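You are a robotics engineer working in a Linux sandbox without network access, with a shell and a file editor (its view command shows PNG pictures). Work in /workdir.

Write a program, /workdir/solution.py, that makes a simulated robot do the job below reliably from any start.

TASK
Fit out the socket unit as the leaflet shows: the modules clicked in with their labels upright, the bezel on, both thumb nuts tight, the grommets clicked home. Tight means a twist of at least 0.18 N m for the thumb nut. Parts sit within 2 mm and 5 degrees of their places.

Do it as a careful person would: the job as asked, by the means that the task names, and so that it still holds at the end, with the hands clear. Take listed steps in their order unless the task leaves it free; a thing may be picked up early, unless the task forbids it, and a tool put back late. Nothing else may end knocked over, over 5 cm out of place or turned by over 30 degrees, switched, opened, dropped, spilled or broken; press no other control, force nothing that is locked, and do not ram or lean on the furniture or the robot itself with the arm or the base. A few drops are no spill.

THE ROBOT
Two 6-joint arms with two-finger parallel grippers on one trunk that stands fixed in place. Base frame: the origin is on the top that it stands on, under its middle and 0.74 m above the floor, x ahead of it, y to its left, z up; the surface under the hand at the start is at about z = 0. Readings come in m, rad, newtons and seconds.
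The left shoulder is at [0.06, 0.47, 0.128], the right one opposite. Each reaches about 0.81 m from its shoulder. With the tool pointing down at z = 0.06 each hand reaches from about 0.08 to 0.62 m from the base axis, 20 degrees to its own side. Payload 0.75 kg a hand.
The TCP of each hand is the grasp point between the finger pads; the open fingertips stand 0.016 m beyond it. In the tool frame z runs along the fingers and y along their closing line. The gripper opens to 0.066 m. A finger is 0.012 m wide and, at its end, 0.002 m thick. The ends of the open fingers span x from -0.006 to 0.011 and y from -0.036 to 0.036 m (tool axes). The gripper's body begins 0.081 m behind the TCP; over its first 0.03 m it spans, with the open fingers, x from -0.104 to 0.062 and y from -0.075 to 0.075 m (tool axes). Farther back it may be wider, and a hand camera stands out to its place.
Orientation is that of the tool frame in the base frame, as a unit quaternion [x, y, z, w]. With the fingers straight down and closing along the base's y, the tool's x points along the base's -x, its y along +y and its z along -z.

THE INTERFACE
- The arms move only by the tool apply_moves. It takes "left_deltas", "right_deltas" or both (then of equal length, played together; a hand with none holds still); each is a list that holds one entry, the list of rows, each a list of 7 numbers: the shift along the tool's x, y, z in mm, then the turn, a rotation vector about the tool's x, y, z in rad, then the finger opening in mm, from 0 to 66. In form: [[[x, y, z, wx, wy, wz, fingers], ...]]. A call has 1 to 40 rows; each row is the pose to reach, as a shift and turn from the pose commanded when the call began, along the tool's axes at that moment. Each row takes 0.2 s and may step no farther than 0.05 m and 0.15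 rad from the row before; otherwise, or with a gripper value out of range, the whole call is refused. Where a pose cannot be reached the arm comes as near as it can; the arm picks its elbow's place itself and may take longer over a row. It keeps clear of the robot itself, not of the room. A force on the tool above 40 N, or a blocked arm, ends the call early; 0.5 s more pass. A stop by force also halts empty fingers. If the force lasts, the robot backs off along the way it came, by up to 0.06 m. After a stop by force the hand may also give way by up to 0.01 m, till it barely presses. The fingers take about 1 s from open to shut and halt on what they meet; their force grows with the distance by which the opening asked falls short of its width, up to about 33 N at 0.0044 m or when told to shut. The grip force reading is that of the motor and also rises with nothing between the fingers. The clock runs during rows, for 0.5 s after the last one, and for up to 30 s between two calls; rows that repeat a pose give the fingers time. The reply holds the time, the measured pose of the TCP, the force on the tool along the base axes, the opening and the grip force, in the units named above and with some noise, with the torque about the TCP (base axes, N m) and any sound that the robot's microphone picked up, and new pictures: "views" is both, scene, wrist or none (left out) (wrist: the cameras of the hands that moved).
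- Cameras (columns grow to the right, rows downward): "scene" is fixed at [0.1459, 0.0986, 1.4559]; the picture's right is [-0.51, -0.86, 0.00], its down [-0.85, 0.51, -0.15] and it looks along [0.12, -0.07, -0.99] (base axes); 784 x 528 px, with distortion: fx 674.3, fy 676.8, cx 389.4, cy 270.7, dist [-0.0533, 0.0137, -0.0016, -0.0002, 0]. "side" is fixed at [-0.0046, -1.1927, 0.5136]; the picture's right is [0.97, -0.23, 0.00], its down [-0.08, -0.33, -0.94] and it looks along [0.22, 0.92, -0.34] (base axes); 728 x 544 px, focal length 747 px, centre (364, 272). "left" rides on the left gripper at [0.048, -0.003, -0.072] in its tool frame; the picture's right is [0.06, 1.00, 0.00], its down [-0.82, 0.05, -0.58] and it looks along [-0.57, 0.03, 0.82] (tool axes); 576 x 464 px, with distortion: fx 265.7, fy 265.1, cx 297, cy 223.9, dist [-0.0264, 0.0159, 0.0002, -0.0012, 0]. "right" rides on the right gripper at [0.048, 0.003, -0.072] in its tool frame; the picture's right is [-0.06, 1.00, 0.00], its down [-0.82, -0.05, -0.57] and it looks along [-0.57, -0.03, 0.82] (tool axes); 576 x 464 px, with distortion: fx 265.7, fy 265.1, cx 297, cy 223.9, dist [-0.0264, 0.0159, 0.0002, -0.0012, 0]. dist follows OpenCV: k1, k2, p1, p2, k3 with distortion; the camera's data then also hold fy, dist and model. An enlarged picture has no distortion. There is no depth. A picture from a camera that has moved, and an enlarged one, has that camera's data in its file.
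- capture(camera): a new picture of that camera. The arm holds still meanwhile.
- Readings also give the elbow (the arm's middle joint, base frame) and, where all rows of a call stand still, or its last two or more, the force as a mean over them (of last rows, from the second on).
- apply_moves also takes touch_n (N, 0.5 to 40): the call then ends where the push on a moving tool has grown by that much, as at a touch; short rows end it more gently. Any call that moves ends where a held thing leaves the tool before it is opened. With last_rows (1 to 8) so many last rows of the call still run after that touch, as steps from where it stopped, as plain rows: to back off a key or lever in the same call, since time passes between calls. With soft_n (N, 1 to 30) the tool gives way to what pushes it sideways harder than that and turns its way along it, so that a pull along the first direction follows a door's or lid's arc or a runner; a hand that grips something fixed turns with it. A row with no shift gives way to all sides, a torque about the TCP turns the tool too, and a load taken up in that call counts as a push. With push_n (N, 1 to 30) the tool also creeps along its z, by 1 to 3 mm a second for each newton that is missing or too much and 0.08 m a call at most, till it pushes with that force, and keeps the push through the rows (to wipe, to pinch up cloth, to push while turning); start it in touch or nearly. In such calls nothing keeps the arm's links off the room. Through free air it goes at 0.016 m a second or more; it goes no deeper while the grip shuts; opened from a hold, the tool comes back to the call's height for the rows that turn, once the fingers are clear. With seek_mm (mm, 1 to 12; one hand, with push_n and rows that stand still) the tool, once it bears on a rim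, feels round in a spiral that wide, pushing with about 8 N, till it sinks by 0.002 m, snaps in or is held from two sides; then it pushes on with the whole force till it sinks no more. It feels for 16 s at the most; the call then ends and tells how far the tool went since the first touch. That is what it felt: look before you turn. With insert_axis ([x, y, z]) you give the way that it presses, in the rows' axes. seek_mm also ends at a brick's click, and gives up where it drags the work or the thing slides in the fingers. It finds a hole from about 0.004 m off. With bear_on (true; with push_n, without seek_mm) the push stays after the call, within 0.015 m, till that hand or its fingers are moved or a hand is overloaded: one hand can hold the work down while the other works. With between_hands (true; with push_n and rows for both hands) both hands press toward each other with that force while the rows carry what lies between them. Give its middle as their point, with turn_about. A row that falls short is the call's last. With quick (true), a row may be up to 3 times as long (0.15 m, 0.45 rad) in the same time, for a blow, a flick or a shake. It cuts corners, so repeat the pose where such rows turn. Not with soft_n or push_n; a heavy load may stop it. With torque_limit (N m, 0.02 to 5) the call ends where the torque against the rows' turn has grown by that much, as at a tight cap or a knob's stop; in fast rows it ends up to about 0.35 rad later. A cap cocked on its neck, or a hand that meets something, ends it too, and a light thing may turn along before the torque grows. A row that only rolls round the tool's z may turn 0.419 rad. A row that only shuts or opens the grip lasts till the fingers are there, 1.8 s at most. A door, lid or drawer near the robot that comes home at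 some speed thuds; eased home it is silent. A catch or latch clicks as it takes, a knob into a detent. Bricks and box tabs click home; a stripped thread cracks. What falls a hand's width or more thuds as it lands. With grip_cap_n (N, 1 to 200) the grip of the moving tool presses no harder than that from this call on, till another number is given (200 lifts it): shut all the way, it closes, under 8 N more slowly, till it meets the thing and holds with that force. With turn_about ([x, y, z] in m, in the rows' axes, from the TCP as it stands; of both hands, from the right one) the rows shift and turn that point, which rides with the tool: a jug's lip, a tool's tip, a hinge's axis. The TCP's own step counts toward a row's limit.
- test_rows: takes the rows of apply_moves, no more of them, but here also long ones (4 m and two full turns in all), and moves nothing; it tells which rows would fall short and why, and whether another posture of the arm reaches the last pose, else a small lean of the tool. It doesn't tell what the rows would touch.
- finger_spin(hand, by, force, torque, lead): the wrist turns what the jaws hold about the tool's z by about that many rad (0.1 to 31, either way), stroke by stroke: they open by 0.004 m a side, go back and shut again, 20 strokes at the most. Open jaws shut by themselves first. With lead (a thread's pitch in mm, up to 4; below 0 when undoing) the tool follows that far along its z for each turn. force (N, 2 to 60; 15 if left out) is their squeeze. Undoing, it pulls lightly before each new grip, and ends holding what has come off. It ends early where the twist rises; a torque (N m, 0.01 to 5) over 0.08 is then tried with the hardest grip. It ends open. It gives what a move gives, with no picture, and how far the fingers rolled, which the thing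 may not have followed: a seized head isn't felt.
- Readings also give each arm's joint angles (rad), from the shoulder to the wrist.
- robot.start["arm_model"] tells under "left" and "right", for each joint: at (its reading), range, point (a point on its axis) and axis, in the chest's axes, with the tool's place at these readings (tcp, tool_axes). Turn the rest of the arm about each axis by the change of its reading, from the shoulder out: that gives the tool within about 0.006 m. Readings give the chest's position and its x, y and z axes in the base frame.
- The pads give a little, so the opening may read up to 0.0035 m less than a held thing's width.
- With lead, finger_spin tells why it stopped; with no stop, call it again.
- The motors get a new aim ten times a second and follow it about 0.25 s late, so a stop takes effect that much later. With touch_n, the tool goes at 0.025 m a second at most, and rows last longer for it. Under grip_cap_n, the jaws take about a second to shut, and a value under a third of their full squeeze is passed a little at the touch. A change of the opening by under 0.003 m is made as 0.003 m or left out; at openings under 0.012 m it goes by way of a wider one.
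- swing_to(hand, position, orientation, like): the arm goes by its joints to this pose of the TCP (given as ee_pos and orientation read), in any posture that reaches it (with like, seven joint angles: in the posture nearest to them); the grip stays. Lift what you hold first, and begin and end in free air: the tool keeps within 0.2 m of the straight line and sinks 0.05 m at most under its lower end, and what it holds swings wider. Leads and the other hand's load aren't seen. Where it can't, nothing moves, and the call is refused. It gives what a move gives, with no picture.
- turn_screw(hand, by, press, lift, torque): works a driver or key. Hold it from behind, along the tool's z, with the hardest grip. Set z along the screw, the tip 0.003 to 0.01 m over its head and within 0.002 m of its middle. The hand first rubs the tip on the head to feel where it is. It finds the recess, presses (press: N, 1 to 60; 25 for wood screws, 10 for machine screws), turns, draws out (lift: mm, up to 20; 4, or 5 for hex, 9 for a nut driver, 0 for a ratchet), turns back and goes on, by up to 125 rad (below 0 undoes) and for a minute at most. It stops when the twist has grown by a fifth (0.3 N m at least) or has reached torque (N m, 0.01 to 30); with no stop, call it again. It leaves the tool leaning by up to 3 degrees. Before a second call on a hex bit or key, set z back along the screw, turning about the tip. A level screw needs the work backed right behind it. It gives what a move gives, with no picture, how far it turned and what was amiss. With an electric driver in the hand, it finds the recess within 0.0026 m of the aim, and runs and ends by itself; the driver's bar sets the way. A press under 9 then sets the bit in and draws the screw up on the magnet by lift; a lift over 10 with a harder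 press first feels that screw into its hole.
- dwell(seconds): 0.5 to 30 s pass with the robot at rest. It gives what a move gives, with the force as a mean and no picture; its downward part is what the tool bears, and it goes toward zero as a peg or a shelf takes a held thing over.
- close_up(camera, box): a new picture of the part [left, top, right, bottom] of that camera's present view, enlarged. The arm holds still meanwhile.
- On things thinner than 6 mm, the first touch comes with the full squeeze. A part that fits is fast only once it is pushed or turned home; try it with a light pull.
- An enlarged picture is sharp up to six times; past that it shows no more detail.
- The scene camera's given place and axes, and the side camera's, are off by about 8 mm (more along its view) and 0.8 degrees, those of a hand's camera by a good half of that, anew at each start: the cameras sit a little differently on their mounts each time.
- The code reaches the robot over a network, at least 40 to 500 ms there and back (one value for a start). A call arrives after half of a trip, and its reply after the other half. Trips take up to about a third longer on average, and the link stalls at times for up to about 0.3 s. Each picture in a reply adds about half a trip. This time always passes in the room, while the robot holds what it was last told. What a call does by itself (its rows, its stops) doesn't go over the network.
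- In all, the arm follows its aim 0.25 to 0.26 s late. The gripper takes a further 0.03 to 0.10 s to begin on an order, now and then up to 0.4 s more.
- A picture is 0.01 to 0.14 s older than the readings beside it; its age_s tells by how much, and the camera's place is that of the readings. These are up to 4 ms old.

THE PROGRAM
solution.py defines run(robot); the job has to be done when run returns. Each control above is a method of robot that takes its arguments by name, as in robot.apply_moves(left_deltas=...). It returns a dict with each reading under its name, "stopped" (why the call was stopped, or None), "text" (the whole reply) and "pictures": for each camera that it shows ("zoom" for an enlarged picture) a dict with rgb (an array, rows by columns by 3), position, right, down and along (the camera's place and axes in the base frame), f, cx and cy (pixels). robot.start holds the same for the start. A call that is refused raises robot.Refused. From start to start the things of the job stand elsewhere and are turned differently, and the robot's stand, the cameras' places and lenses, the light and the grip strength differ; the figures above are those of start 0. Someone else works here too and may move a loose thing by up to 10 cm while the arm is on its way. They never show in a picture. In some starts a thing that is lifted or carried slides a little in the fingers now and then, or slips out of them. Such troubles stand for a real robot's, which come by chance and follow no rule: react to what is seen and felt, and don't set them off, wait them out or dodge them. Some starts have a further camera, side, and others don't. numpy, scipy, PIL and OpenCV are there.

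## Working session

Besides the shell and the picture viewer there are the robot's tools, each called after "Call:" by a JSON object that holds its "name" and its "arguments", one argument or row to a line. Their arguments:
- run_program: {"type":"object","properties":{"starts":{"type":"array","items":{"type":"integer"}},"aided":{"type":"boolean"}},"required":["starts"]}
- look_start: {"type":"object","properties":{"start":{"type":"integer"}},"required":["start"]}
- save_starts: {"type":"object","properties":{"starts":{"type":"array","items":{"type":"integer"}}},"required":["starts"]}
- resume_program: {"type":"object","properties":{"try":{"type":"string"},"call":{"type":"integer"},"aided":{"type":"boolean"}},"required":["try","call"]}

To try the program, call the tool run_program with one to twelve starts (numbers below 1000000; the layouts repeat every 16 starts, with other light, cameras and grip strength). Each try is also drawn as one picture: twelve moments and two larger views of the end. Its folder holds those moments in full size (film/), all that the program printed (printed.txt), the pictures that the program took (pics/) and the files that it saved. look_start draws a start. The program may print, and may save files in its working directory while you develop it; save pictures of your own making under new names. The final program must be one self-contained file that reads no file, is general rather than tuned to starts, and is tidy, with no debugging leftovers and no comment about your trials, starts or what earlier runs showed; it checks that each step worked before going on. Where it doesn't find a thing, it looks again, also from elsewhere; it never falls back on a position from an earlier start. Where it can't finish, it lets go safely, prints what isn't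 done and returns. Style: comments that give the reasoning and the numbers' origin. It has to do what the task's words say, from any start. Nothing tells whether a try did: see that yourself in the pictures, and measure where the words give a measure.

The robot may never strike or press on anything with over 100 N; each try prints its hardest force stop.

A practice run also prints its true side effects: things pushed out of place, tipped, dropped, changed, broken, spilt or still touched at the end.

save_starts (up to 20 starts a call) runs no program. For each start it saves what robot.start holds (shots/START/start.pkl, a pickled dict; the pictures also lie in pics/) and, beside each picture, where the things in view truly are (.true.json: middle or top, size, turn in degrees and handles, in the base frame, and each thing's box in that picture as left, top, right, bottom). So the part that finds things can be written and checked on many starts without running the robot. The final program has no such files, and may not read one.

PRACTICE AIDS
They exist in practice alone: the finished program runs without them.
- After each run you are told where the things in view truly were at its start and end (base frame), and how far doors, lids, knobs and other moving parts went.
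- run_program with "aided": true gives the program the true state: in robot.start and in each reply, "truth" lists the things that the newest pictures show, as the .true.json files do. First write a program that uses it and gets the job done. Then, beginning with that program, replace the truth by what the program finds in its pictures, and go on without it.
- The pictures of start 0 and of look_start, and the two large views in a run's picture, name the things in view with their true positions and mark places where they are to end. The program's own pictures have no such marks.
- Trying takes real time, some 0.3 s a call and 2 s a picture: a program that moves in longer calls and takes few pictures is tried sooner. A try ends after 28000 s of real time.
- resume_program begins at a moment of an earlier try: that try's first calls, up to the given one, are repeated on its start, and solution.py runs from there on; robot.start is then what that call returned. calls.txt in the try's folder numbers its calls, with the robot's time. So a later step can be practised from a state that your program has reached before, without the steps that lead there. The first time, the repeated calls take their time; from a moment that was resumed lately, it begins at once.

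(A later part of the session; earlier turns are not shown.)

```bash
cd /workdir; cat src/a_geom.py src/b_see.py src/c_kin.py src/d_arm.py
```

```text
import collections
import contextlib
import copy
import functools
import itertools
import math
import re

import cv2
import numpy as np
from scipy.spatial import ConvexHull
from scipy.spatial.transform import Rotation

MM = 1e-3
DEG = np.pi / 180
X, Y, Z = np.eye(3)


# ---------------------------------------------------------------- poses (4 x 4, metres)

def turn(vector):
    """The pose that only turns, by a rotation vector."""
    T = np.eye(4)
    T[:3, :3] = Rotation.from_rotvec(vector).as_matrix()
    return T


def shift(x, y=None, z=None):
    """The pose that only shifts, by a vector or by three numbers."""
    T = np.eye(4)
    T[:3, 3] = x if y is None else (x, y, z)
    return T


def inv(T):
    out = np.eye(4)
    out[:3, :3] = T[:3, :3].T
    out[:3, 3] = -T[:3, :3].T @ T[:3, 3]
    return out


def carry(T, points):
    return points @ T[:3, :3].T + T[:3, 3]


def rotvec(T):
    return Rotation.from_matrix(T[:3, :3]).as_rotvec()


def gap(A, B):
    """The shift and the turn (base axes) that lead from pose A to pose B."""
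    return np.r_[B[:3, 3] - A[:3, 3], rotvec(B @ inv(A))]


def nudge(T, step):
    """T shifted by step[:3] and turned about its own origin by step[3:] (base axes)."""
    out = turn(step[3:]) @ T
    out[:3, 3] = T[:3, 3] + step[:3]
    return out


def norm(v):
    return np.linalg.norm(v, axis=-1)


def raised(T, height):
    return shift(0, 0, height) @ T


def heading(T):
    return np.arctan2(T[1, 0], T[0, 0])


def level(T, z):
    """T stood level at height z, with its heading kept."""
    return shift(T[0, 3], T[1, 3], z) @ turn(Z * heading(T))


DOWN = turn(Y * np.pi)      # fingers straight down, closing along y


# ---------------------------------------------------------------- shapes

def slab(size_x, size_y, z0, z1, x=0.0, y=0.0):
    """Corners of a box, from millimetres: the lower ring, then the upper one."""
    ring = np.array([(-1, -1), (1, -1), (1, 1), (-1, 1)]) * (size_x / 2, size_y / 2) + (x, y)
    return np.array([(*p, z) for z in (z0, z1) for p in ring]) * MM


def drum(diameter, z0, z1, x=0.0, y=0.0, sides=24):
    """Corners of an upright cylinder, likewise."""
    a = np.arange(sides) * 2 * np.pi / sides
    ring = np.c_[np.cos(a), np.sin(a)] * diameter / 2 / np.cos(np.pi / sides) + (x, y)
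    return np.array([(*p, z) for z in (z0, z1) for p in ring]) * MM


def rim(prism):
    """The edges round the top of a slab or drum."""
    top = prism[len(prism) // 2:]
    return list(zip(top, np.roll(top, -1, axis=0)))


def edges_of(prism):
    """All its edges; a drum has no upright ones."""
    n = len(prism) // 2
    return rim(prism) + rim(prism[::-1]) + (list(zip(prism[:n], prism[n:])) if n == 4 else [])


def planes_of(corners):
    """A convex solid as its faces' planes: normal and offset, positive outside."""
    return np.unique(np.round(ConvexHull(corners).equations, 6), axis=0)


def placed(T, solids):
    back = inv(T)
    return [planes @ back for planes in solids]


def distance(points, planes):
    """How far points lie outside a convex solid (too little, off its corners)."""
    return (points @ planes[:, :3].T + planes[:, 3]).max(axis=-1)


def spread(segments, step):
    """Points along segments, about one step apart, each with its stretch of the segment."""
    points, stretches = [], []
    for a, b in segments:
        n = max(1, round(norm(b - a) / step))
        points += [a + (b - a) * (i + 0.5) / n for i in range(n)]
        stretches += [(b - a) / n] * n
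    return np.array(points), np.array(stretches)


def skin(corners, step):
    """Points on the faces of a convex solid, about one step apart and clear of its edges."""
    hull, points = ConvexHull(corners), []
    for plane in planes_of(corners):
        face = hull.points[np.abs(hull.points @ plane[:3] + plane[3]) < 1e-5]
        middle = face.mean(axis=0)
        sides = face[1:] - face[0]
        u = sides[norm(sides).argmin()] / norm(sides).min()
        axes = np.array([u, np.cross(plane[:3], u)])
        sizes = np.ptp((face - middle) @ axes.T, axis=0)
        counts = np.maximum(np.round(sizes / step), 1).astype(int)
        grid = itertools.product(*((np.arange(n) + 0.5) / n - 0.5 for n in counts))
        points += [middle + (np.array(cell) * sizes) @ axes for cell in grid]
    points = np.array(points)
    return points[distance(points, planes_of(corners)) < 1e-5]


def outline(corners, step):
    """Points all over a slab or drum: its corners, its edges and its faces."""
    return np.vstack([corners, spread(edges_of(corners), step)[0], skin(corners, 1.5 * step)])


class Shape:
    """A thing as the cameras and the hands meet it: convex solids, edges, coloured faces."""

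    def __init__(self, prisms, edges, paint=(), step=3 * MM):
        self.prisms, self.corners = list(prisms), np.vstack(prisms)
        self.solids = [planes_of(p) for p in prisms]
        self.points, self.stretches = spread(edges, step)
        self.paint = list(paint)            # pairs of a colour's name and points that have it
        self.middle = (self.corners.min(axis=0) + self.corners.max(axis=0)) / 2

    def joined(self, part, T, painted):
        """This shape with another one fixed to it at T; of that, only the edges that stay bare count."""
        both = copy.copy(self)
        both.prisms = self.prisms + [carry(T, p) for p in part.prisms]
        both.solids = self.solids + placed(T, part.solids)
        points = np.vstack([self.points, carry(T, part.points)])
        stretches = np.vstack([self.stretches, part.stretches @ T[:3, :3].T])
        bare = np.min([distance(points, planes) for planes in both.solids], axis=0) > -0.5 * MM
        both.points, both.stretches = points[bare], stretches[bare]
        both.paint = self.paint + [(name, carry(T, spots)) for name, spots in part.paint if painted]
        return both


# ---------------------------------------------------------------- pictures

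class View:
    """One picture, with the best known pose of its camera and the solids that block its sight."""

    def __init__(self, picture, camera_pose=None, blockers=(), gains=1.0):
        self.rgb = np.clip(picture["rgb"] * np.float32(gains), 0, 255).astype(np.uint8)
        self.focal = np.array([picture["f"], picture.get("fy", picture["f"])], float)
        self.centre = np.array([picture["cx"], picture["cy"]], float) - 0.5     # to pixel middles
        self.lens = np.array(picture.get("dist", np.zeros(5)), float)
        self.pose = given_pose(picture) if camera_pose is None else camera_pose
        self.blockers = list(blockers)

    def project(self, points):
        c = carry(inv(self.pose), points)
        depth = np.maximum(c[..., 2], 1e-3)
        x, y = c[..., 0] / depth, c[..., 1] / depth
        r2 = np.minimum(x * x + y * y, 3.0)
        k1, k2, p1, p2 = self.lens[:4]
        radial = 1 + r2 * (k1 + k2 * r2)
        bent = np.stack([x * radial + 2 * p1 * x * y + p2 * (r2 + 2 * x * x),
                         y * radial + p1 * (r2 + 2 * y * y) + 2 * p2 * x * y], axis=-1)
        return bent * self.focal + self.centre

    def depth(self, points):
        return (points - self.pose[:3, 3]) @ self.pose[:3, 2]

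    def scale(self, point):
        """Pixels a metre at that point."""
        return self.focal[0] / max(self.depth(point), 0.02)

    def margin(self, points):
        """How many pixels inside the picture points lie."""
        uv = self.project(points)
        inside = np.minimum(uv, np.array(self.rgb.shape[1::-1]) - 1 - uv).min(axis=-1)
        return np.where(self.depth(points) > 0.02, inside, -1e3)

    def clear(self, points, solids, slack):
        """Which points no solid hides; the solids count as smaller by slack."""
        seen = np.ones(len(points), bool)
        rays = self.pose[:3, 3] - points
        for planes in solids:
            start = points @ planes[:, :3].T + planes[:, 3] + slack
            rate = rays @ planes[:, :3].T
            cross = -start / np.where(np.abs(rate) < 1e-12, 1e-12, rate)
            enter = np.where(rate < -1e-12, cross, 0).max(axis=1)
            leave = np.where(rate > -1e-12, cross, 1).min(axis=1)
            seen &= enter >= leave
        return seen

    def hides(self, planes, point, radius):
        """Whether a solid may hide anything within a radius of a point."""
        return not self.clear(point[None], [planes], -radius)[0]

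    def faces(self, shape, T, points):
        """Which points of a shape at pose T aren't hidden by the shape itself."""
        return self.clear(carry(T, points), placed(T, shape.solids), 0.15 * MM)

    def open_to(self, points, others=()):
        """Which points lie in the picture, and behind nothing else."""
        return (self.margin(points) > 3) & self.clear(points, [*self.blockers, *others], -0.7 * MM)

    def shows(self, shape, T, points, others=()):
        return self.faces(shape, T, points) & self.open_to(carry(T, points), others)

    def around(self, point, radius, scale):
        """The part within a radius of a point, shrunk to at most that many pixels a metre."""
        size = np.array(self.rgb.shape[1::-1])
        middle, reach = self.project(point), 1.25 * radius * self.scale(point) + 6
        low = np.clip(np.floor(middle - reach), 0, size - 16).astype(int)
        high = np.clip(np.ceil(middle + reach), low + 16, size).astype(int)
        new = np.maximum(np.round((high - low) * min(1.0, scale / self.scale(point))), 8).astype(int)
        part = copy.copy(self)
        part.rgb = cv2.resize(self.rgb[low[1]:high[1], low[0]:high[0]], tuple(map(int, new)),
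                              interpolation=cv2.INTER_AREA)
        factor = new / (high - low)
        part.focal, part.centre = self.focal * factor, (self.centre - low + 0.5) * factor - 0.5
        return part

    def tones(self):
        """Logarithmic brightness, so that an edge is as strong in shade as in light."""
        return np.log(self.rgb.astype(np.float32) + 20)

    def trace(self, T, points, stretches):
        """Edge points in the picture: place, unit normal and half of the stretch that each stands for."""
        uv = self.project(carry(T, points))
        half = self.project(carry(T, points + stretches / 2)) - uv
        along = half / (norm(half)[:, None] + 1e-9)
        return uv, along[:, ::-1] * (-1, 1), half


def given_pose(picture):
    axes = np.array([picture["right"], picture["down"], picture["along"]], float).T
    T = shift(np.array(picture["position"], float))
    T[:3, :3] = Rotation.from_matrix(axes).as_matrix()
    return T


def sample(image, uv):
    flat = uv.reshape(len(uv), -1, 2).astype(np.float32)
    values = cv2.remap(image, flat, None, cv2.INTER_LINEAR, borderMode=cv2.BORDER_REPLICATE)
    return values.reshape(*uv.shape[:-1], -1)


def edge_candidates(tones, uv, normal, half, reach):
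    """The four strongest edges across each edge point: offsets (px) and strengths (0 to 1)."""
    across = np.arange(-np.ceil(reach) - 2, np.ceil(reach) + 2.1, 0.5)
    along = half * np.maximum(1, 2.5 / (norm(half) + 1e-9))[:, None]
    grid = (uv[:, None, None] + np.linspace(-1, 1, 9)[:, None, None] * along[:, None, None]
            + across[:, None] * normal[:, None, None])
    profile = sample(tones, grid).mean(axis=1)
    slope = norm(profile[:, 4:] - profile[:, :-4])
    slope = (slope[:, :-2] + 2 * slope[:, 1:-1] + slope[:, 2:]) / 4
    before, here, after = slope[:, :-2], slope[:, 1:-1], slope[:, 2:]
    offset = across[4:-4] + 0.25 * (before - after) / np.minimum(before - 2 * here + after, -1e-9)
    # Most of a profile crosses no edge, so its lower slopes tell the picture's grain.
    grain = 0.015 + 1.5 * np.percentile(slope, 25)
    strength = np.where((here > before) & (here >= after), np.maximum(here - grain, 0), 0)
    best = np.argsort(-strength, axis=1)[:, :4]
    strength = np.take_along_axis(strength, best, axis=1)
    return np.take_along_axis(offset, best, axis=1), strength / (strength + 0.12)


class Fit:
    """A fitted pose, the share of its edges that was found, and the fit's information matrix."""

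    def __init__(self, pose, support=0.0, information=None):
        self.pose, self.support, self.information = pose, support, information


def refine(views, shape, T, doubt, expected=None, others=(), widths=(1.2 * MM, 0.6 * MM, 0.3 * MM, 0.2 * MM)):
    """Lay the shape's edges on those of the pictures, from a pose that is about right.

    Each edge point weighs the picture's edges near it, within widths that narrow from round to
    round. doubt (a 6 x 6 covariance, as in gap) tells how far the pose may leave the expected one.
    """
    expected = T if expected is None else expected
    stiffness = np.linalg.inv(doubt)
    tones = [view.tones() for view in views]
    support, information = 0.0, np.zeros((6, 6))
    for width in widths:
        found = []
        for view, image in zip(views, tones):
            seen = view.shows(shape, T, shape.points, others)
            if seen.sum() < 8:
                continue
            points = shape.points[seen]
            uv, normal, half = view.trace(T, points, shape.stretches[seen])
            scale = view.scale(carry(T, shape.middle))
            sigma = max(width * scale, 0.65)
            # Bevels and blur bias whole edges alike, so many points tell little more than 30.
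            error = np.hypot(0.25, 0.12 * MM * scale) * np.sqrt(max(1, len(points) / 30))
            found.append((view, points, uv, normal, sigma, error,
                          *edge_candidates(image, uv, normal, half, 3 * sigma)))
        if not found:
            return Fit(T, 0.0, information)
        for _ in range(3):
            information, pull, shares = np.zeros((6, 6)), np.zeros(6), []
            for view, points, uv, normal, sigma, error, offset, strength in found:
                world = carry(T, points)
                now = view.project(world)
                slope = np.stack([((view.project(world + 1e-5 * axis) - now) * normal).sum(axis=1) / 1e-5
                                  for axis in (X, Y, Z)], axis=1)
                J = np.c_[slope, np.cross(world - T[:3, 3], slope)] / error
                miss = offset - ((now - uv) * normal).sum(axis=1)[:, None]
                weight = strength * np.exp(-0.5 * (miss / sigma) ** 2)
                weight /= weight.sum(axis=1, keepdims=True) + 0.15
                shares.append(weight.sum(axis=1))
                information += J.T @ (J * shares[-1][:, None])
                pull += J.T @ (weight * miss).sum(axis=1) / error
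            T = nudge(T, np.linalg.solve(information + stiffness, pull + stiffness @ gap(T, expected)))
        support = np.concatenate(shares).mean()
    return Fit(T, support, information)


def track(view, shape, T, doubt, others=(), starts=()):
    """Fit a shape that has probably stayed at T; starts are other poses from which to try.

    A wide search can be led astray by edges behind the thing, so it has to fit clearly better.
    """
    close = refine([view], shape, T, doubt, None, others, np.array([0.5, 0.3, 0.2, 0.2]) * MM)
< truncated lines 360-530 >
...nd a point and the direction of each joint's axis."""
        waist = about(2, q[..., 0])
        upper = waist @ about(1, q[..., 1])
        fore = upper @ about(1, q[..., 2] - np.pi / 2)
        rolled = fore @ about(0, q[..., 3])
        bent = rolled @ about(1, q[..., 4])
        elbow = self.shoulder + upper @ self.UPPER
        wrist = elbow + self.FORE * fore[..., 0]
        T = np.zeros(q.shape[:-1] + (4, 4))
        T[..., :3, :3] = bent @ about(0, q[..., 5]) @ self.TOOL
        T[..., :3, 3], T[..., 3, 3] = wrist + self.HAND * bent[..., 0], 1
        shoulder = np.broadcast_to(self.shoulder, elbow.shape)
        points = np.stack([shoulder, shoulder, elbow, wrist, wrist, wrist], axis=-2)
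        axes = np.stack([waist[..., 2], waist[..., 1], upper[..., 1],
                         fore[..., 0], rolled[..., 1], bent[..., 0]], axis=-2)
        return T, points, axes

    def pose(self, q):
        return self.forward(q)[0]

    def inverse(self, T):
        """Joint angles for one pose or many, elbow up and wrist bent down; out of reach, stretched."""
        R = T[..., :3, :3] @ self.TOOL.T
        wrist = T[..., :3, 3] - self.HAND * R[..., 0] - self.shoulder
        upper, span = norm(self.UPPER), norm(wrist)
        kink = np.arctan2(self.UPPER[0], self.UPPER[2])

        def corner(a, b, c):
            return np.arccos(np.clip((a * a + b * b - c * c) / (2 * a * b), -1, 1))

        waist = np.arctan2(wrist[..., 1], wrist[..., 0])
        shoulder = np.arccos(wrist[..., 2] / span) - corner(upper, span, self.FORE) - kink
        elbow = np.pi - corner(upper, self.FORE, span) + kink
        M = np.swapaxes(about(2, waist) @ about(1, shoulder + elbow - np.pi / 2), -1, -2) @ R
        return np.stack([waist, shoulder, elbow, np.arctan2(M[..., 1, 0], -M[..., 2, 0]),
                         np.arccos(np.clip(M[..., 0, 0], -1, 1)),
                         np.arctan2(M[..., 0, 1], M[..., 0, 2])], axis=-1)

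    def jacobian(self, q):
        T, points, axes = self.forward(q)
        return np.c_[np.cross(axes, T[:3, 3] - points), axes].T


def way_between(start, goal):
    """Joint angles on the straight way between two postures, in steps that one row can take."""
    span = np.abs(goal - start)
    count = int(np.ceil(max(span @ (0.6, 0.6, 0.45, 0.2, 0.2, 0) / 0.04, span.sum() / 0.115, 1)))
    return start + (goal - start) * np.linspace(0, 1, count + 1)[1:, None]


def least_squares(residual, count, rounds=4):
    """Gauss-Newton from zero; residuals beyond three standard deviations count less and less."""
    x = np.zeros(count)
    for k in range(rounds):
        r = residual(x)
        if k < 2:
            J = np.stack([(residual(x + step) - r) / 1e-6 for step in 1e-6 * np.eye(count)], axis=1)
        weight = 1 / (1 + (r / 3) ** 2) if k > 1 else np.ones(len(r))
        x -= np.linalg.solve(J.T @ (J * weight[:, None]), J.T @ (weight * r))
    return x


# ---------------------------------------------------------------- moving an arm

TIPS = np.array([3, 0, 16]) * MM        # the point between the fingertips, in the tool frame
WIDE = 66 * MM                          # the gripper's full opening


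# Behind the fingers (tool frame, mm): their rail, the camera, the bracket opposite it, the wrist.
HAND_BODY = [slab(48, 150, -115, -80), slab(32, 40, -110, -62, 46), slab(96, 48, -155, -90, -68),
             drum(80, -230, -110, sides=8)]


def finger_prisms(opening):
    """The two wedge-shaped fingers in the tool frame."""
    finger = np.vstack([slab(55, 24, -62, -44, 2, 15), slab(12, 3, 16, 16, 3, 1.5)[:4]]) + Y * opening / 2
    return [finger, finger * (1, -1, 1)]


class Mishap(Exception):
    """A step didn't go as planned; the part in hand has to be seen to afresh."""


class Arm(Camera):
    """One arm: where its tool truly is, and moves that allow for its sag and friction.

    The true joint angles are the read ones plus offsets, which calibrate() finds. A joint comes to
    rest at aim + sag - band when it was moving up, and at aim + sag + band when it was moving down.
    """
    STIFFNESS = np.array([43, 265, 227, 35, 50, 10])        # N m a radian, from the readings under load

    def __init__(self, robot, name):
        super().__init__(robot, name)
        self.chain = Chain(robot.start["arm_model"][name], robot.start["chest position"])
        self.offsets = np.zeros(6)
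        self.learnt = np.zeros((2, 6))          # what is to be added to the usual sag and band
        self.clicks = 0                         # how many have been heard during its moves
        self.read(robot.start)
        self.mount = self.given_mount = inv(self.pose) @ given_pose(self.first)       # the camera in the tool frame
        self.aim, self.asked = self.q, WIDE
        self.adrift = True                      # whether the commanded pose is known only roughly
        self.load = self.grasp = self.hold = None       # what it holds, how, and its pose in the tool frame

    def read(self, reply):
        T = shift(np.array(reply[self.name + "_ee_pos"], float))
        T[:3, :3] = Rotation.from_quat(reply[self.name + "_orientation"]).as_matrix()
        self.q = self.chain.inverse(T)
        self.opening = reply[self.name + "_gripper_width"]
        self.force = np.array(reply[self.name + "_contact_force"], float)
        self.twist = -T[:3, 2] @ reply[self.name + "_moment"]       # what resists a clockwise roll
        self.reply, self.clicks = reply, self.clicks + ("snap" in reply["text"])

    @property
    def pose(self):
        return self.chain.pose(self.q + self.offsets)

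    def joints(self, T):
        return (self.chain.inverse(T) - self.offsets + np.pi) % (2 * np.pi) - np.pi

    def play(self, q):
        """Sag and band (rad); both grow with the lever that the arm's weight has about each joint."""
        T, points, axes = self.chain.forward(q)
        weights = np.array([[0, 0, 0], [.35, .35, .3], [0, .6, .4], [0, 0, 1], [0, 0, 1], [0, 0, 0]])
        lever = np.cross(weights @ [points[2], points[4], T[:3, 3]] - points, axes)[:, 2]
        usual = np.array([lever * (0, 50, 42, 33, 20, 0), (2.5, 4.5, 3, 3, 3.5, 3.5) + np.abs(lever) * (0, 25, 20, 10, 0, 0)])
        return usual / 1000 + self.learnt

    def learn(self, sense):
        """After a move through free air, the joints that moved tell their sag and their friction."""
        sag, band = self.play(self.q)
        miss = (self.q - (self.aim + sag - sense * band)) * np.abs(sense)
        self.learnt = np.clip(self.learnt + (0.35 * miss, -0.2 * miss * sense), [[-0.012], [-0.003]], [[0.012], [0.005]])

    def send(self, aims, opening=None, **options):
        """Command these joint angles one after another, in as many rows and calls as that takes."""
        self.asked = self.asked if opening is None else opening
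        stops = [self.aim, *aims]
        aims = np.vstack([way_between(a, b) for a, b in zip(stops, stops[1:])])
        for batch in np.array_split(aims, np.ceil(len(aims) / 24)):     # 24 rows turn by less than half a turn
            steps = inv(self.chain.pose(self.aim)) @ self.chain.pose(batch)
            self.play_rows([(*step[:3, 3] / MM, *rotvec(step)) for step in steps], batch[-1], **options)

    def play_rows(self, rows, aim, **options):
        rows = [[float(v) for v in (*row, self.asked / MM)] for row in rows]
        self.note(self.robot.apply_moves(**{self.name + "_deltas": [rows]}, **options), aim)

    def note(self, reply, aim):
        """Take in the reply to a move. After a stop, the robot holds the arm where it has got to."""
        self.read(reply)
        self.aim = aim
        if reply["stopped"]:
            self.lose_aim()
            raise Mishap(f"the {self.name} arm was stopped: {reply['stopped']}")

    def lose_aim(self):
        self.aim, self.adrift = self.q - self.play(self.q)[0], True

    def roll(self, angle, **options):
        """Turn the wrist alone to that angle, in the long rows that are allowed for this."""
        by = angle - self.aim[5]
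        angles = np.linspace(0, by, 2 + int(abs(by) / 0.41))[1:]
        self.play_rows([(0, 0, 0, 0, 0, a) for a in angles], np.r_[self.aim[:5], angle], **options)

    def seek(self):
        """Let the robot feel round for a hole under the load; the height tells whether it found one."""
        with contextlib.suppress(Mishap):
            self.grip(0, rows=2, push_n=6, seek_mm=4, insert_axis=(-self.chain.pose(self.aim)[2, :3]).tolist())
        self.lose_aim()

    def follow(self, goals, free=True, **options):
        """Lead the joints through these angles; each is aimed past its goal by its friction."""
        last, aims, sense = self.q, [], np.zeros(6)
        for goal in goals:
            moves = np.abs(goal - last) > 0.7e-3
            sense = np.where(moves, np.sign(goal - last), sense)
            last = np.where(moves, goal, last)
            sag, band = self.play(goal)
            aims.append(goal - sag + sense * band)
        self.send(aims, **options)
        if free and not self.adrift:
            # Sag and friction explain up to 0.02 rad. Near its own body the robot silently cuts a move short.
            if np.abs(self.q - goals[-1]).max() > 0.02: P('   MISS', self.q - goals[-1])
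            if np.abs(self.q - goals[-1]).max() > 0.03:
                self.lose_aim()
                raise Mishap(f"the {self.name} arm fell short of its goal")
            self.learn(sense)

    def allows(self, T, opening):
        """Whether the robot lets the tool go to T; it keeps the hand some 30 mm from the arm's own base."""
        if norm((T[:3, 3] - self.chain.shoulder)[:2]) > 0.27:
            return True
        rows, spin = [], np.zeros(3)
        for step in inv(self.chain.pose(self.aim)) @ self.chain.pose(np.linspace(self.aim, self.joints(T), 20)):
            vector = rotvec(step)       # past half a turn, the long way round keeps the rows in step
            spin = min(vector, vector * (1 - 2 * np.pi / (norm(vector) + 1e-9)), key=lambda v: norm(v - spin))
            rows.append([float(v) for v in (*step[:3, 3] / MM, *spin, min(opening, WIDE) / MM)])
        short = re.search(r"fall short: row ([\d, ]+)", self.robot.test_rows(**{self.name + "_deltas": [rows]})["text"])
        return not short or str(len(rows)) not in short.group(1)

    def line(self, T, step=30 * MM, **options):
        """A straight move of the tool."""
        start = self.pose
        way = gap(start, T)
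        count = int(np.ceil(max(norm(way[:3]) / step, norm(way[3:]) / (3.3 * step), 1)))
        goals = np.array([self.joints(nudge(start, way * (k + 1) / count)) for k in range(count)])
        low, high = self.chain.limits.T
        if np.abs(np.diff([self.q, *goals], axis=0)).max() > 1 or (np.clip(goals[-1], low, high) != goals[-1]).any():
            raise Mishap(f"the {self.name} arm's joints don't allow that move")
        self.follow(goals, **options)

    def settle(self, T, within):
        """Correct until it is that close to its place.

        The joints step by 1.5 mrad, which is up to 0.8 mm for the large ones. So the last bit is
        left to the wrist, whose short lever gives fine steps for a tilt too slight to matter.
        """
        for _ in range(6):
            if self.miss(T) < within:
                break
            goal = self.joints(T)
            if self.miss(T) < 2 * MM and abs(gap(self.pose, T)[2]) < 1.5 * MM:
                _, points, axes = self.chain.forward(self.q + self.offsets)
                corners = carry(self.pose, self.corners())
                levers = np.stack([(np.cross(axes[k], corners - points[k]) * (1, 1, 0.2)).ravel() for k in (3, 4, 5)])
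                goal = self.q + np.r_[0, 0, 0, np.linalg.lstsq(levers.T, self.misses(T).ravel(), rcond=None)[0]]
            self.follow([goal])
        return self.miss(T)

    def bear(self, T, force):
        """Push the fingertips straight down with some newtons, the tool being held up at about T.

        A deeper aim alone would also bend the wrist, whose side force jams a part in its hole.
        """
        q = self.joints(T)
        _, points, axes = self.chain.forward(q + self.offsets)
        bend = force * np.cross(carry(T, TIPS) - points, axes)[:, 2] / self.STIFFNESS
        sag, band = self.play(q)
        aim = q - sag + bend + band * np.tanh(bend / band)
        self.send(np.linspace(self.aim, aim, 6)[1:])

    def corners(self):
        """The corners of the load, or else round the fingertips, in the tool frame."""
        return carry(self.hold, self.load.shape.corners) if self.load else cube(TIPS, 0.012)

    def misses(self, T):
        """How far each of them is from where it would be with the tool at T; height matters less."""
        return (carry(T, self.corners()) - carry(self.pose, self.corners())) * (1, 1, 0.2)

    def miss(self, T):
        return norm(self.misses(T)).max()

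    def swing(self, q):
        """A long move by the joints; it also makes the commanded pose known again after a stop."""
        sense = np.sign(q - self.q) * (np.abs(q - self.q) > 0.02)
        sag, band = self.play(q)
        aim = q - sag + sense * band
        T = self.chain.pose(aim)
        self.note(self.robot.swing_to(hand=self.name, position=T[:3, 3].tolist(),
                                      orientation=Rotation.from_matrix(T[:3, :3]).as_quat().tolist(),
                                      like=np.insert(aim * self.chain.sense, 2, 0.0).tolist()), aim)
        self.adrift = False

    def grip(self, opening, rows=1, **options):
        """Set the fingers' opening (m) with the arm at rest."""
        self.send([self.aim] * rows, min(opening, WIDE), **options)

    def holds(self):
        """Whether the shut fingers stand as far apart as the load is wide; the pads give by up to 3.5 mm."""
        return -5 * MM < self.opening - self.grasp.width < 2.5 * MM

    def frame(self):
        return View(self.first, self.pose @ self.mount)

    def view(self, picture):
        """A picture of this hand's camera, placed by the calibrated arm."""
        fingers = placed(self.pose, map(planes_of, finger_prisms(self.opening)))
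        view = View(picture, self.pose @ self.mount, fingers, self.gains)
        view.q = self.q
        return view

    def look(self, points=None):
        """The arm creeps on by some 0.4 mm after a move has ended, so it is let rest and read anew."""
        self.read(self.robot.dwell(seconds=0.5))
        return super().look(points)

    def shadow(self):
        """Solids that hold the whole arm with room to spare, for what it may hide."""
        T, joints, _ = self.chain.forward(self.q + self.offsets)
        links = [np.vstack([cube(joints[k], 0.06), cube(joints[k + 1], 0.06)]) for k in (1, 2)]
        hand = carry(T, np.vstack([*HAND_BODY, *finger_prisms(0.07)]) * (1.15, 1.15, 1))
        return [planes_of(corners) for corners in (*links, hand)]
```

```bash
cd /workdir; sed -n 180,322p src/b_see.py; sed -n 1,30p src/c_kin.py
```

```text
    A wide search can be led astray by edges behind the thing, so it has to fit clearly better.
    """
    close = refine([view], shape, T, doubt, None, others, np.array([0.5, 0.3, 0.2, 0.2]) * MM)
    wide = max((refine([view], shape, start, doubt, start, others, np.geomspace(2, 0.2, 5) * MM)
                for start in [T, *(starts if close.support < 0.6 else ())]), key=lambda fit: fit.support)
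    return wide if wide.support > close.support + 0.04 else close


def doubt(shifts, turns, frame=np.eye(4)):
    """A covariance from standard deviations in mm and degrees, along the axes of a frame."""
    axes = np.kron(np.eye(2), frame[:3, :3])
    return axes @ np.diag(np.r_[np.multiply(shifts, MM), np.multiply(turns, DEG)] ** 2) @ axes.T


def edge_maps(view):
    """For eight directions, how clearly each pixel lies on or beside an edge that faces that way."""
    tones = cv2.GaussianBlur(view.tones(), (0, 0), 0.8)
    gx, gy = (cv2.Sobel(tones, cv2.CV_32F, *d) / 8 for d in ((1, 0), (0, 1)))
    xx, xy, yy = (cv2.blur((a * b).sum(axis=2), (3, 3)) for a, b in ((gx, gx), (gx, gy), (gy, gy)))
    maps = []
    for angle in np.arange(8) * np.pi / 8:
        c, s = np.float32(np.cos(angle)), np.float32(np.sin(angle))
        across = np.maximum(c * c * xx + 2 * c * s * xy + s * s * yy, 0)
        strength = np.maximum(np.sqrt(across) - 1.5 * np.sqrt(np.maximum(xx + yy - across, 0)), 0)
        maps.append(strength / (strength + 0.04))
    return maps


# Colours as log(red / green) and log(blue / green), measured on the parts; light hardly changes them.
HUES = {"green": (-0.58, -0.45), "orange": (0.47, -0.70), "purple": (0.26, 0.47), "blue": (-0.38, 0.44),
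        "yellow": (0.14, -1.15), "pink": (0.40, 0.10), "red": (1.12, -0.15), "brass": (0.21, -0.92),
        "card": (0.25, -0.45), "wood": (0.22, -0.38)}
WOOD = np.array([96, 74, 46.5])     # the table's red, green and blue in a usual picture


def colour_map(rgb, name):
    """How well each pixel has one of the HUES, or is "grey", or a "dark" or "light" grey (0 to 1)."""
    tones = np.log(rgb.astype(np.float32) + 12)
    a, b = tones[..., 0] - tones[..., 1], tones[..., 2] - tones[..., 1]
    if name in HUES:
        x, y = HUES[name]
        along, across = (a * x + b * y) / (x * x + y * y), (a * y - b * x) / math.hypot(x, y)
        return np.exp(-0.5 * (((along - 1) / 0.22) ** 2 + (across / 0.12) ** 2))
    grey = np.exp(-0.5 * (a * a + (b + 0.02) ** 2) / 0.14 ** 2)
    # The mean tone is about 4.0 on a module's body, 4.35 on the housing and 4.9 on the bezel.
    side = {"grey": 1, "dark": (4.6 - tones.mean(axis=-1)) / 0.35, "light": (tones.mean(axis=-1) - 4.35) / 0.35}
    return grey * np.clip(side[name], 0, 1)


def search(view, shape, poses, radius, others=(), scale=1200.0, alone=False):
    """Try each pose at every shift within a radius; gives (score, pose) for each, the best first.

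    The score (0 to 1) is the geometric mean of the shares of edges met, of faces that have their
    colours and, for a thing alone on the table, of bare wood round it. What is hidden counts as 0.3.
    """
    middle = carry(poses[0], shape.middle)
    part = view.around(middle, radius + norm(shape.corners - shape.middle).max() * 1.3, scale)
    reach = int(np.ceil(radius * part.scale(middle)))
    rim_width = 2 + 2 * MM * part.scale(middle)
    maps = dict(enumerate(edge_maps(part)))
    maps.update({name: colour_map(cv2.blur(part.rgb, (3, 3)), name) for name in {"wood", *dict(shape.paint)}})
    side = 2 * reach + 1
    windows = {key: np.lib.stride_tricks.sliding_window_view(np.pad(image, reach, constant_values=0.1),
                                                             (side, side))
               for key, image in maps.items()}

    def total(key, uv):
        column, row = np.clip(np.round(uv).astype(int), 0, np.array(part.rgb.shape[1::-1]) - 1).T
        return windows[key][row, column].sum(axis=0)

    results = []
    for T in poses:
        facing = part.faces(shape, T, shape.points)
        seen = facing & part.open_to(carry(T, shape.points), others)
        if seen.sum() < 12:
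            continue
        uv, normal, _ = part.trace(T, shape.points[seen], shape.stretches[seen])
        way = np.round(np.arctan2(normal[:, 1], normal[:, 0]) / (np.pi / 8)).astype(int) % 8
        terms = [(1, sum(total(k, uv[way == k]) for k in range(8)) / len(uv))]
        for name, points in shape.paint:
            points = points[part.shows(shape, T, points, others)]
            if len(points):
                terms.append((min(1, len(points) / 12), total(name, part.project(carry(T, points))) / len(points)))
        if alone:
            terms.append((1, total("wood", halo(part.project(carry(T, shape.corners)), rim_width)) / 32))
        score = np.exp(sum(w * np.log(share + 0.01) for w, share in terms) / sum(w for w, _ in terms))
        score = 0.3 + (score - 0.3) * min(seen.sum() / min(facing.sum(), 130), 1)
        row, column = np.unravel_index(score.argmax(), score.shape)
        # The shift in the picture is taken as a shift across the table.
        spot = carry(T, shape.middle)
        here = part.project(spot)
        slope = np.stack([part.project(spot + MM * axis) - here for axis in (X, Y)], axis=1) / MM
        step = np.linalg.solve(slope.T @ slope + 1e3 * np.eye(2), slope.T @ (column - reach, row - reach))
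        results.append((float(score[row, column]), shift(*step, 0) @ T))
    return sorted(results, key=lambda result: -result[0])


def halo(uv, width):
    """32 points that lie that far outside the outline of some points in a picture."""
    ring = cv2.convexHull(uv.astype(np.float32))[:, 0].astype(float)
    sides = np.roll(ring, -1, axis=0) - ring
    lengths = norm(sides) + 1e-9
    way = (np.arange(32) + 0.5) / 32 * lengths.sum()
    k = np.searchsorted(np.cumsum(lengths), way)
    along = sides[k] / lengths[k, None]
    return ring[k] + along * (way - np.cumsum(lengths)[k] + lengths[k])[:, None] + width * along[:, ::-1] * (1, -1)


class Camera:
    """The scene camera. Its given pose is off by some 8 mm and 0.8 degrees, which `fix` makes good."""

    def __init__(self, robot, name):
        self.robot, self.name = robot, name
        self.first = robot.start["pictures"][name]
        self.fix = np.eye(4)
        # Each camera has its own cast and brightness; the table's wood, which all see at first, evens them out.
        pixels = self.first["rgb"].reshape(-1, 3).astype(float)
        wood = pixels[(pixels[:, 0] > 1.2 * pixels[:, 2]) & (pixels[:, 1] > 25)]
        self.gains = np.clip(WOOD / np.median(wood, axis=0), 0.6, 1.5) if len(wood) > 1000 else 1.0

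    def frame(self):
        """What the whole picture would take in now."""
        return View(self.first, self.fix @ given_pose(self.first))

    def view(self, picture):
        return View(picture, self.fix @ given_pose(picture), gains=self.gains)

    def look(self, points=None):
        """A new picture: the whole one, or the enlarged part that holds these points."""
        if points is None:
            return self.view(self.robot.capture(camera=self.name)["pictures"][self.name])
        size = np.array(self.first["rgb"].shape[1::-1])
        uv = np.clip(self.frame().project(points), 0, size)
        low, high = uv.min(axis=0), uv.max(axis=0)
        half = size / 2 * np.clip(((high - low) / size).max(), 1 / 6, 1)
        middle = np.clip((low + high) / 2, half, size - half)
        box = [int(round(v)) for v in (*(middle - half), *(middle + half))]
        return self.view(self.robot.close_up(camera=self.name, box=box)["pictures"]["zoom"])


def cube(middle, reach):
    return middle + reach * np.array(list(itertools.product((-1, 1), repeat=3)))


# ---------------------------------------------------------------- the arms' kinematics

def about(axis, angle):
    """Rotation matrices about the x, y or z axis (0, 1, 2), for one angle or many."""
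    c, s = np.cos(angle), np.sin(angle)
    R = np.zeros(np.shape(angle) + (3, 3))
    i, j = (axis + 1) % 3, (axis + 2) % 3
    R[..., axis, axis] = 1
    R[..., i, i], R[..., i, j], R[..., j, i], R[..., j, j] = c, -s, s, c
    return R


class Chain:
    """The six turning joints of an arm: waist, shoulder, elbow, forearm roll, wrist bend, wrist roll.

    Both arms are alike but for the sense in which three joints are read. The links' lengths are
    those between the joint axes of robot.start["arm_model"].
    """
    UPPER = np.array([0.06, 0.0, 0.3])      # shoulder to elbow, with the shoulder at 0
    FORE, HAND = 0.3, 0.2                   # elbow to wrist, wrist to TCP
    TOOL = about(1, np.pi / 2)              # the tool's z runs along the hand's link

    def __init__(self, model, chest):
        joints = [0, 1, 3, 4, 5, 6]
        self.sense = np.where([1, 0, 0, 1, 0, 1], np.sign(model["axis"][0][2]), 1.0)
        self.limits = np.sort(np.array(model["range"])[joints] * self.sense[:, None], axis=1)
        self.shoulder = np.array(model["point"][1]) + np.round(chest, 3)
```

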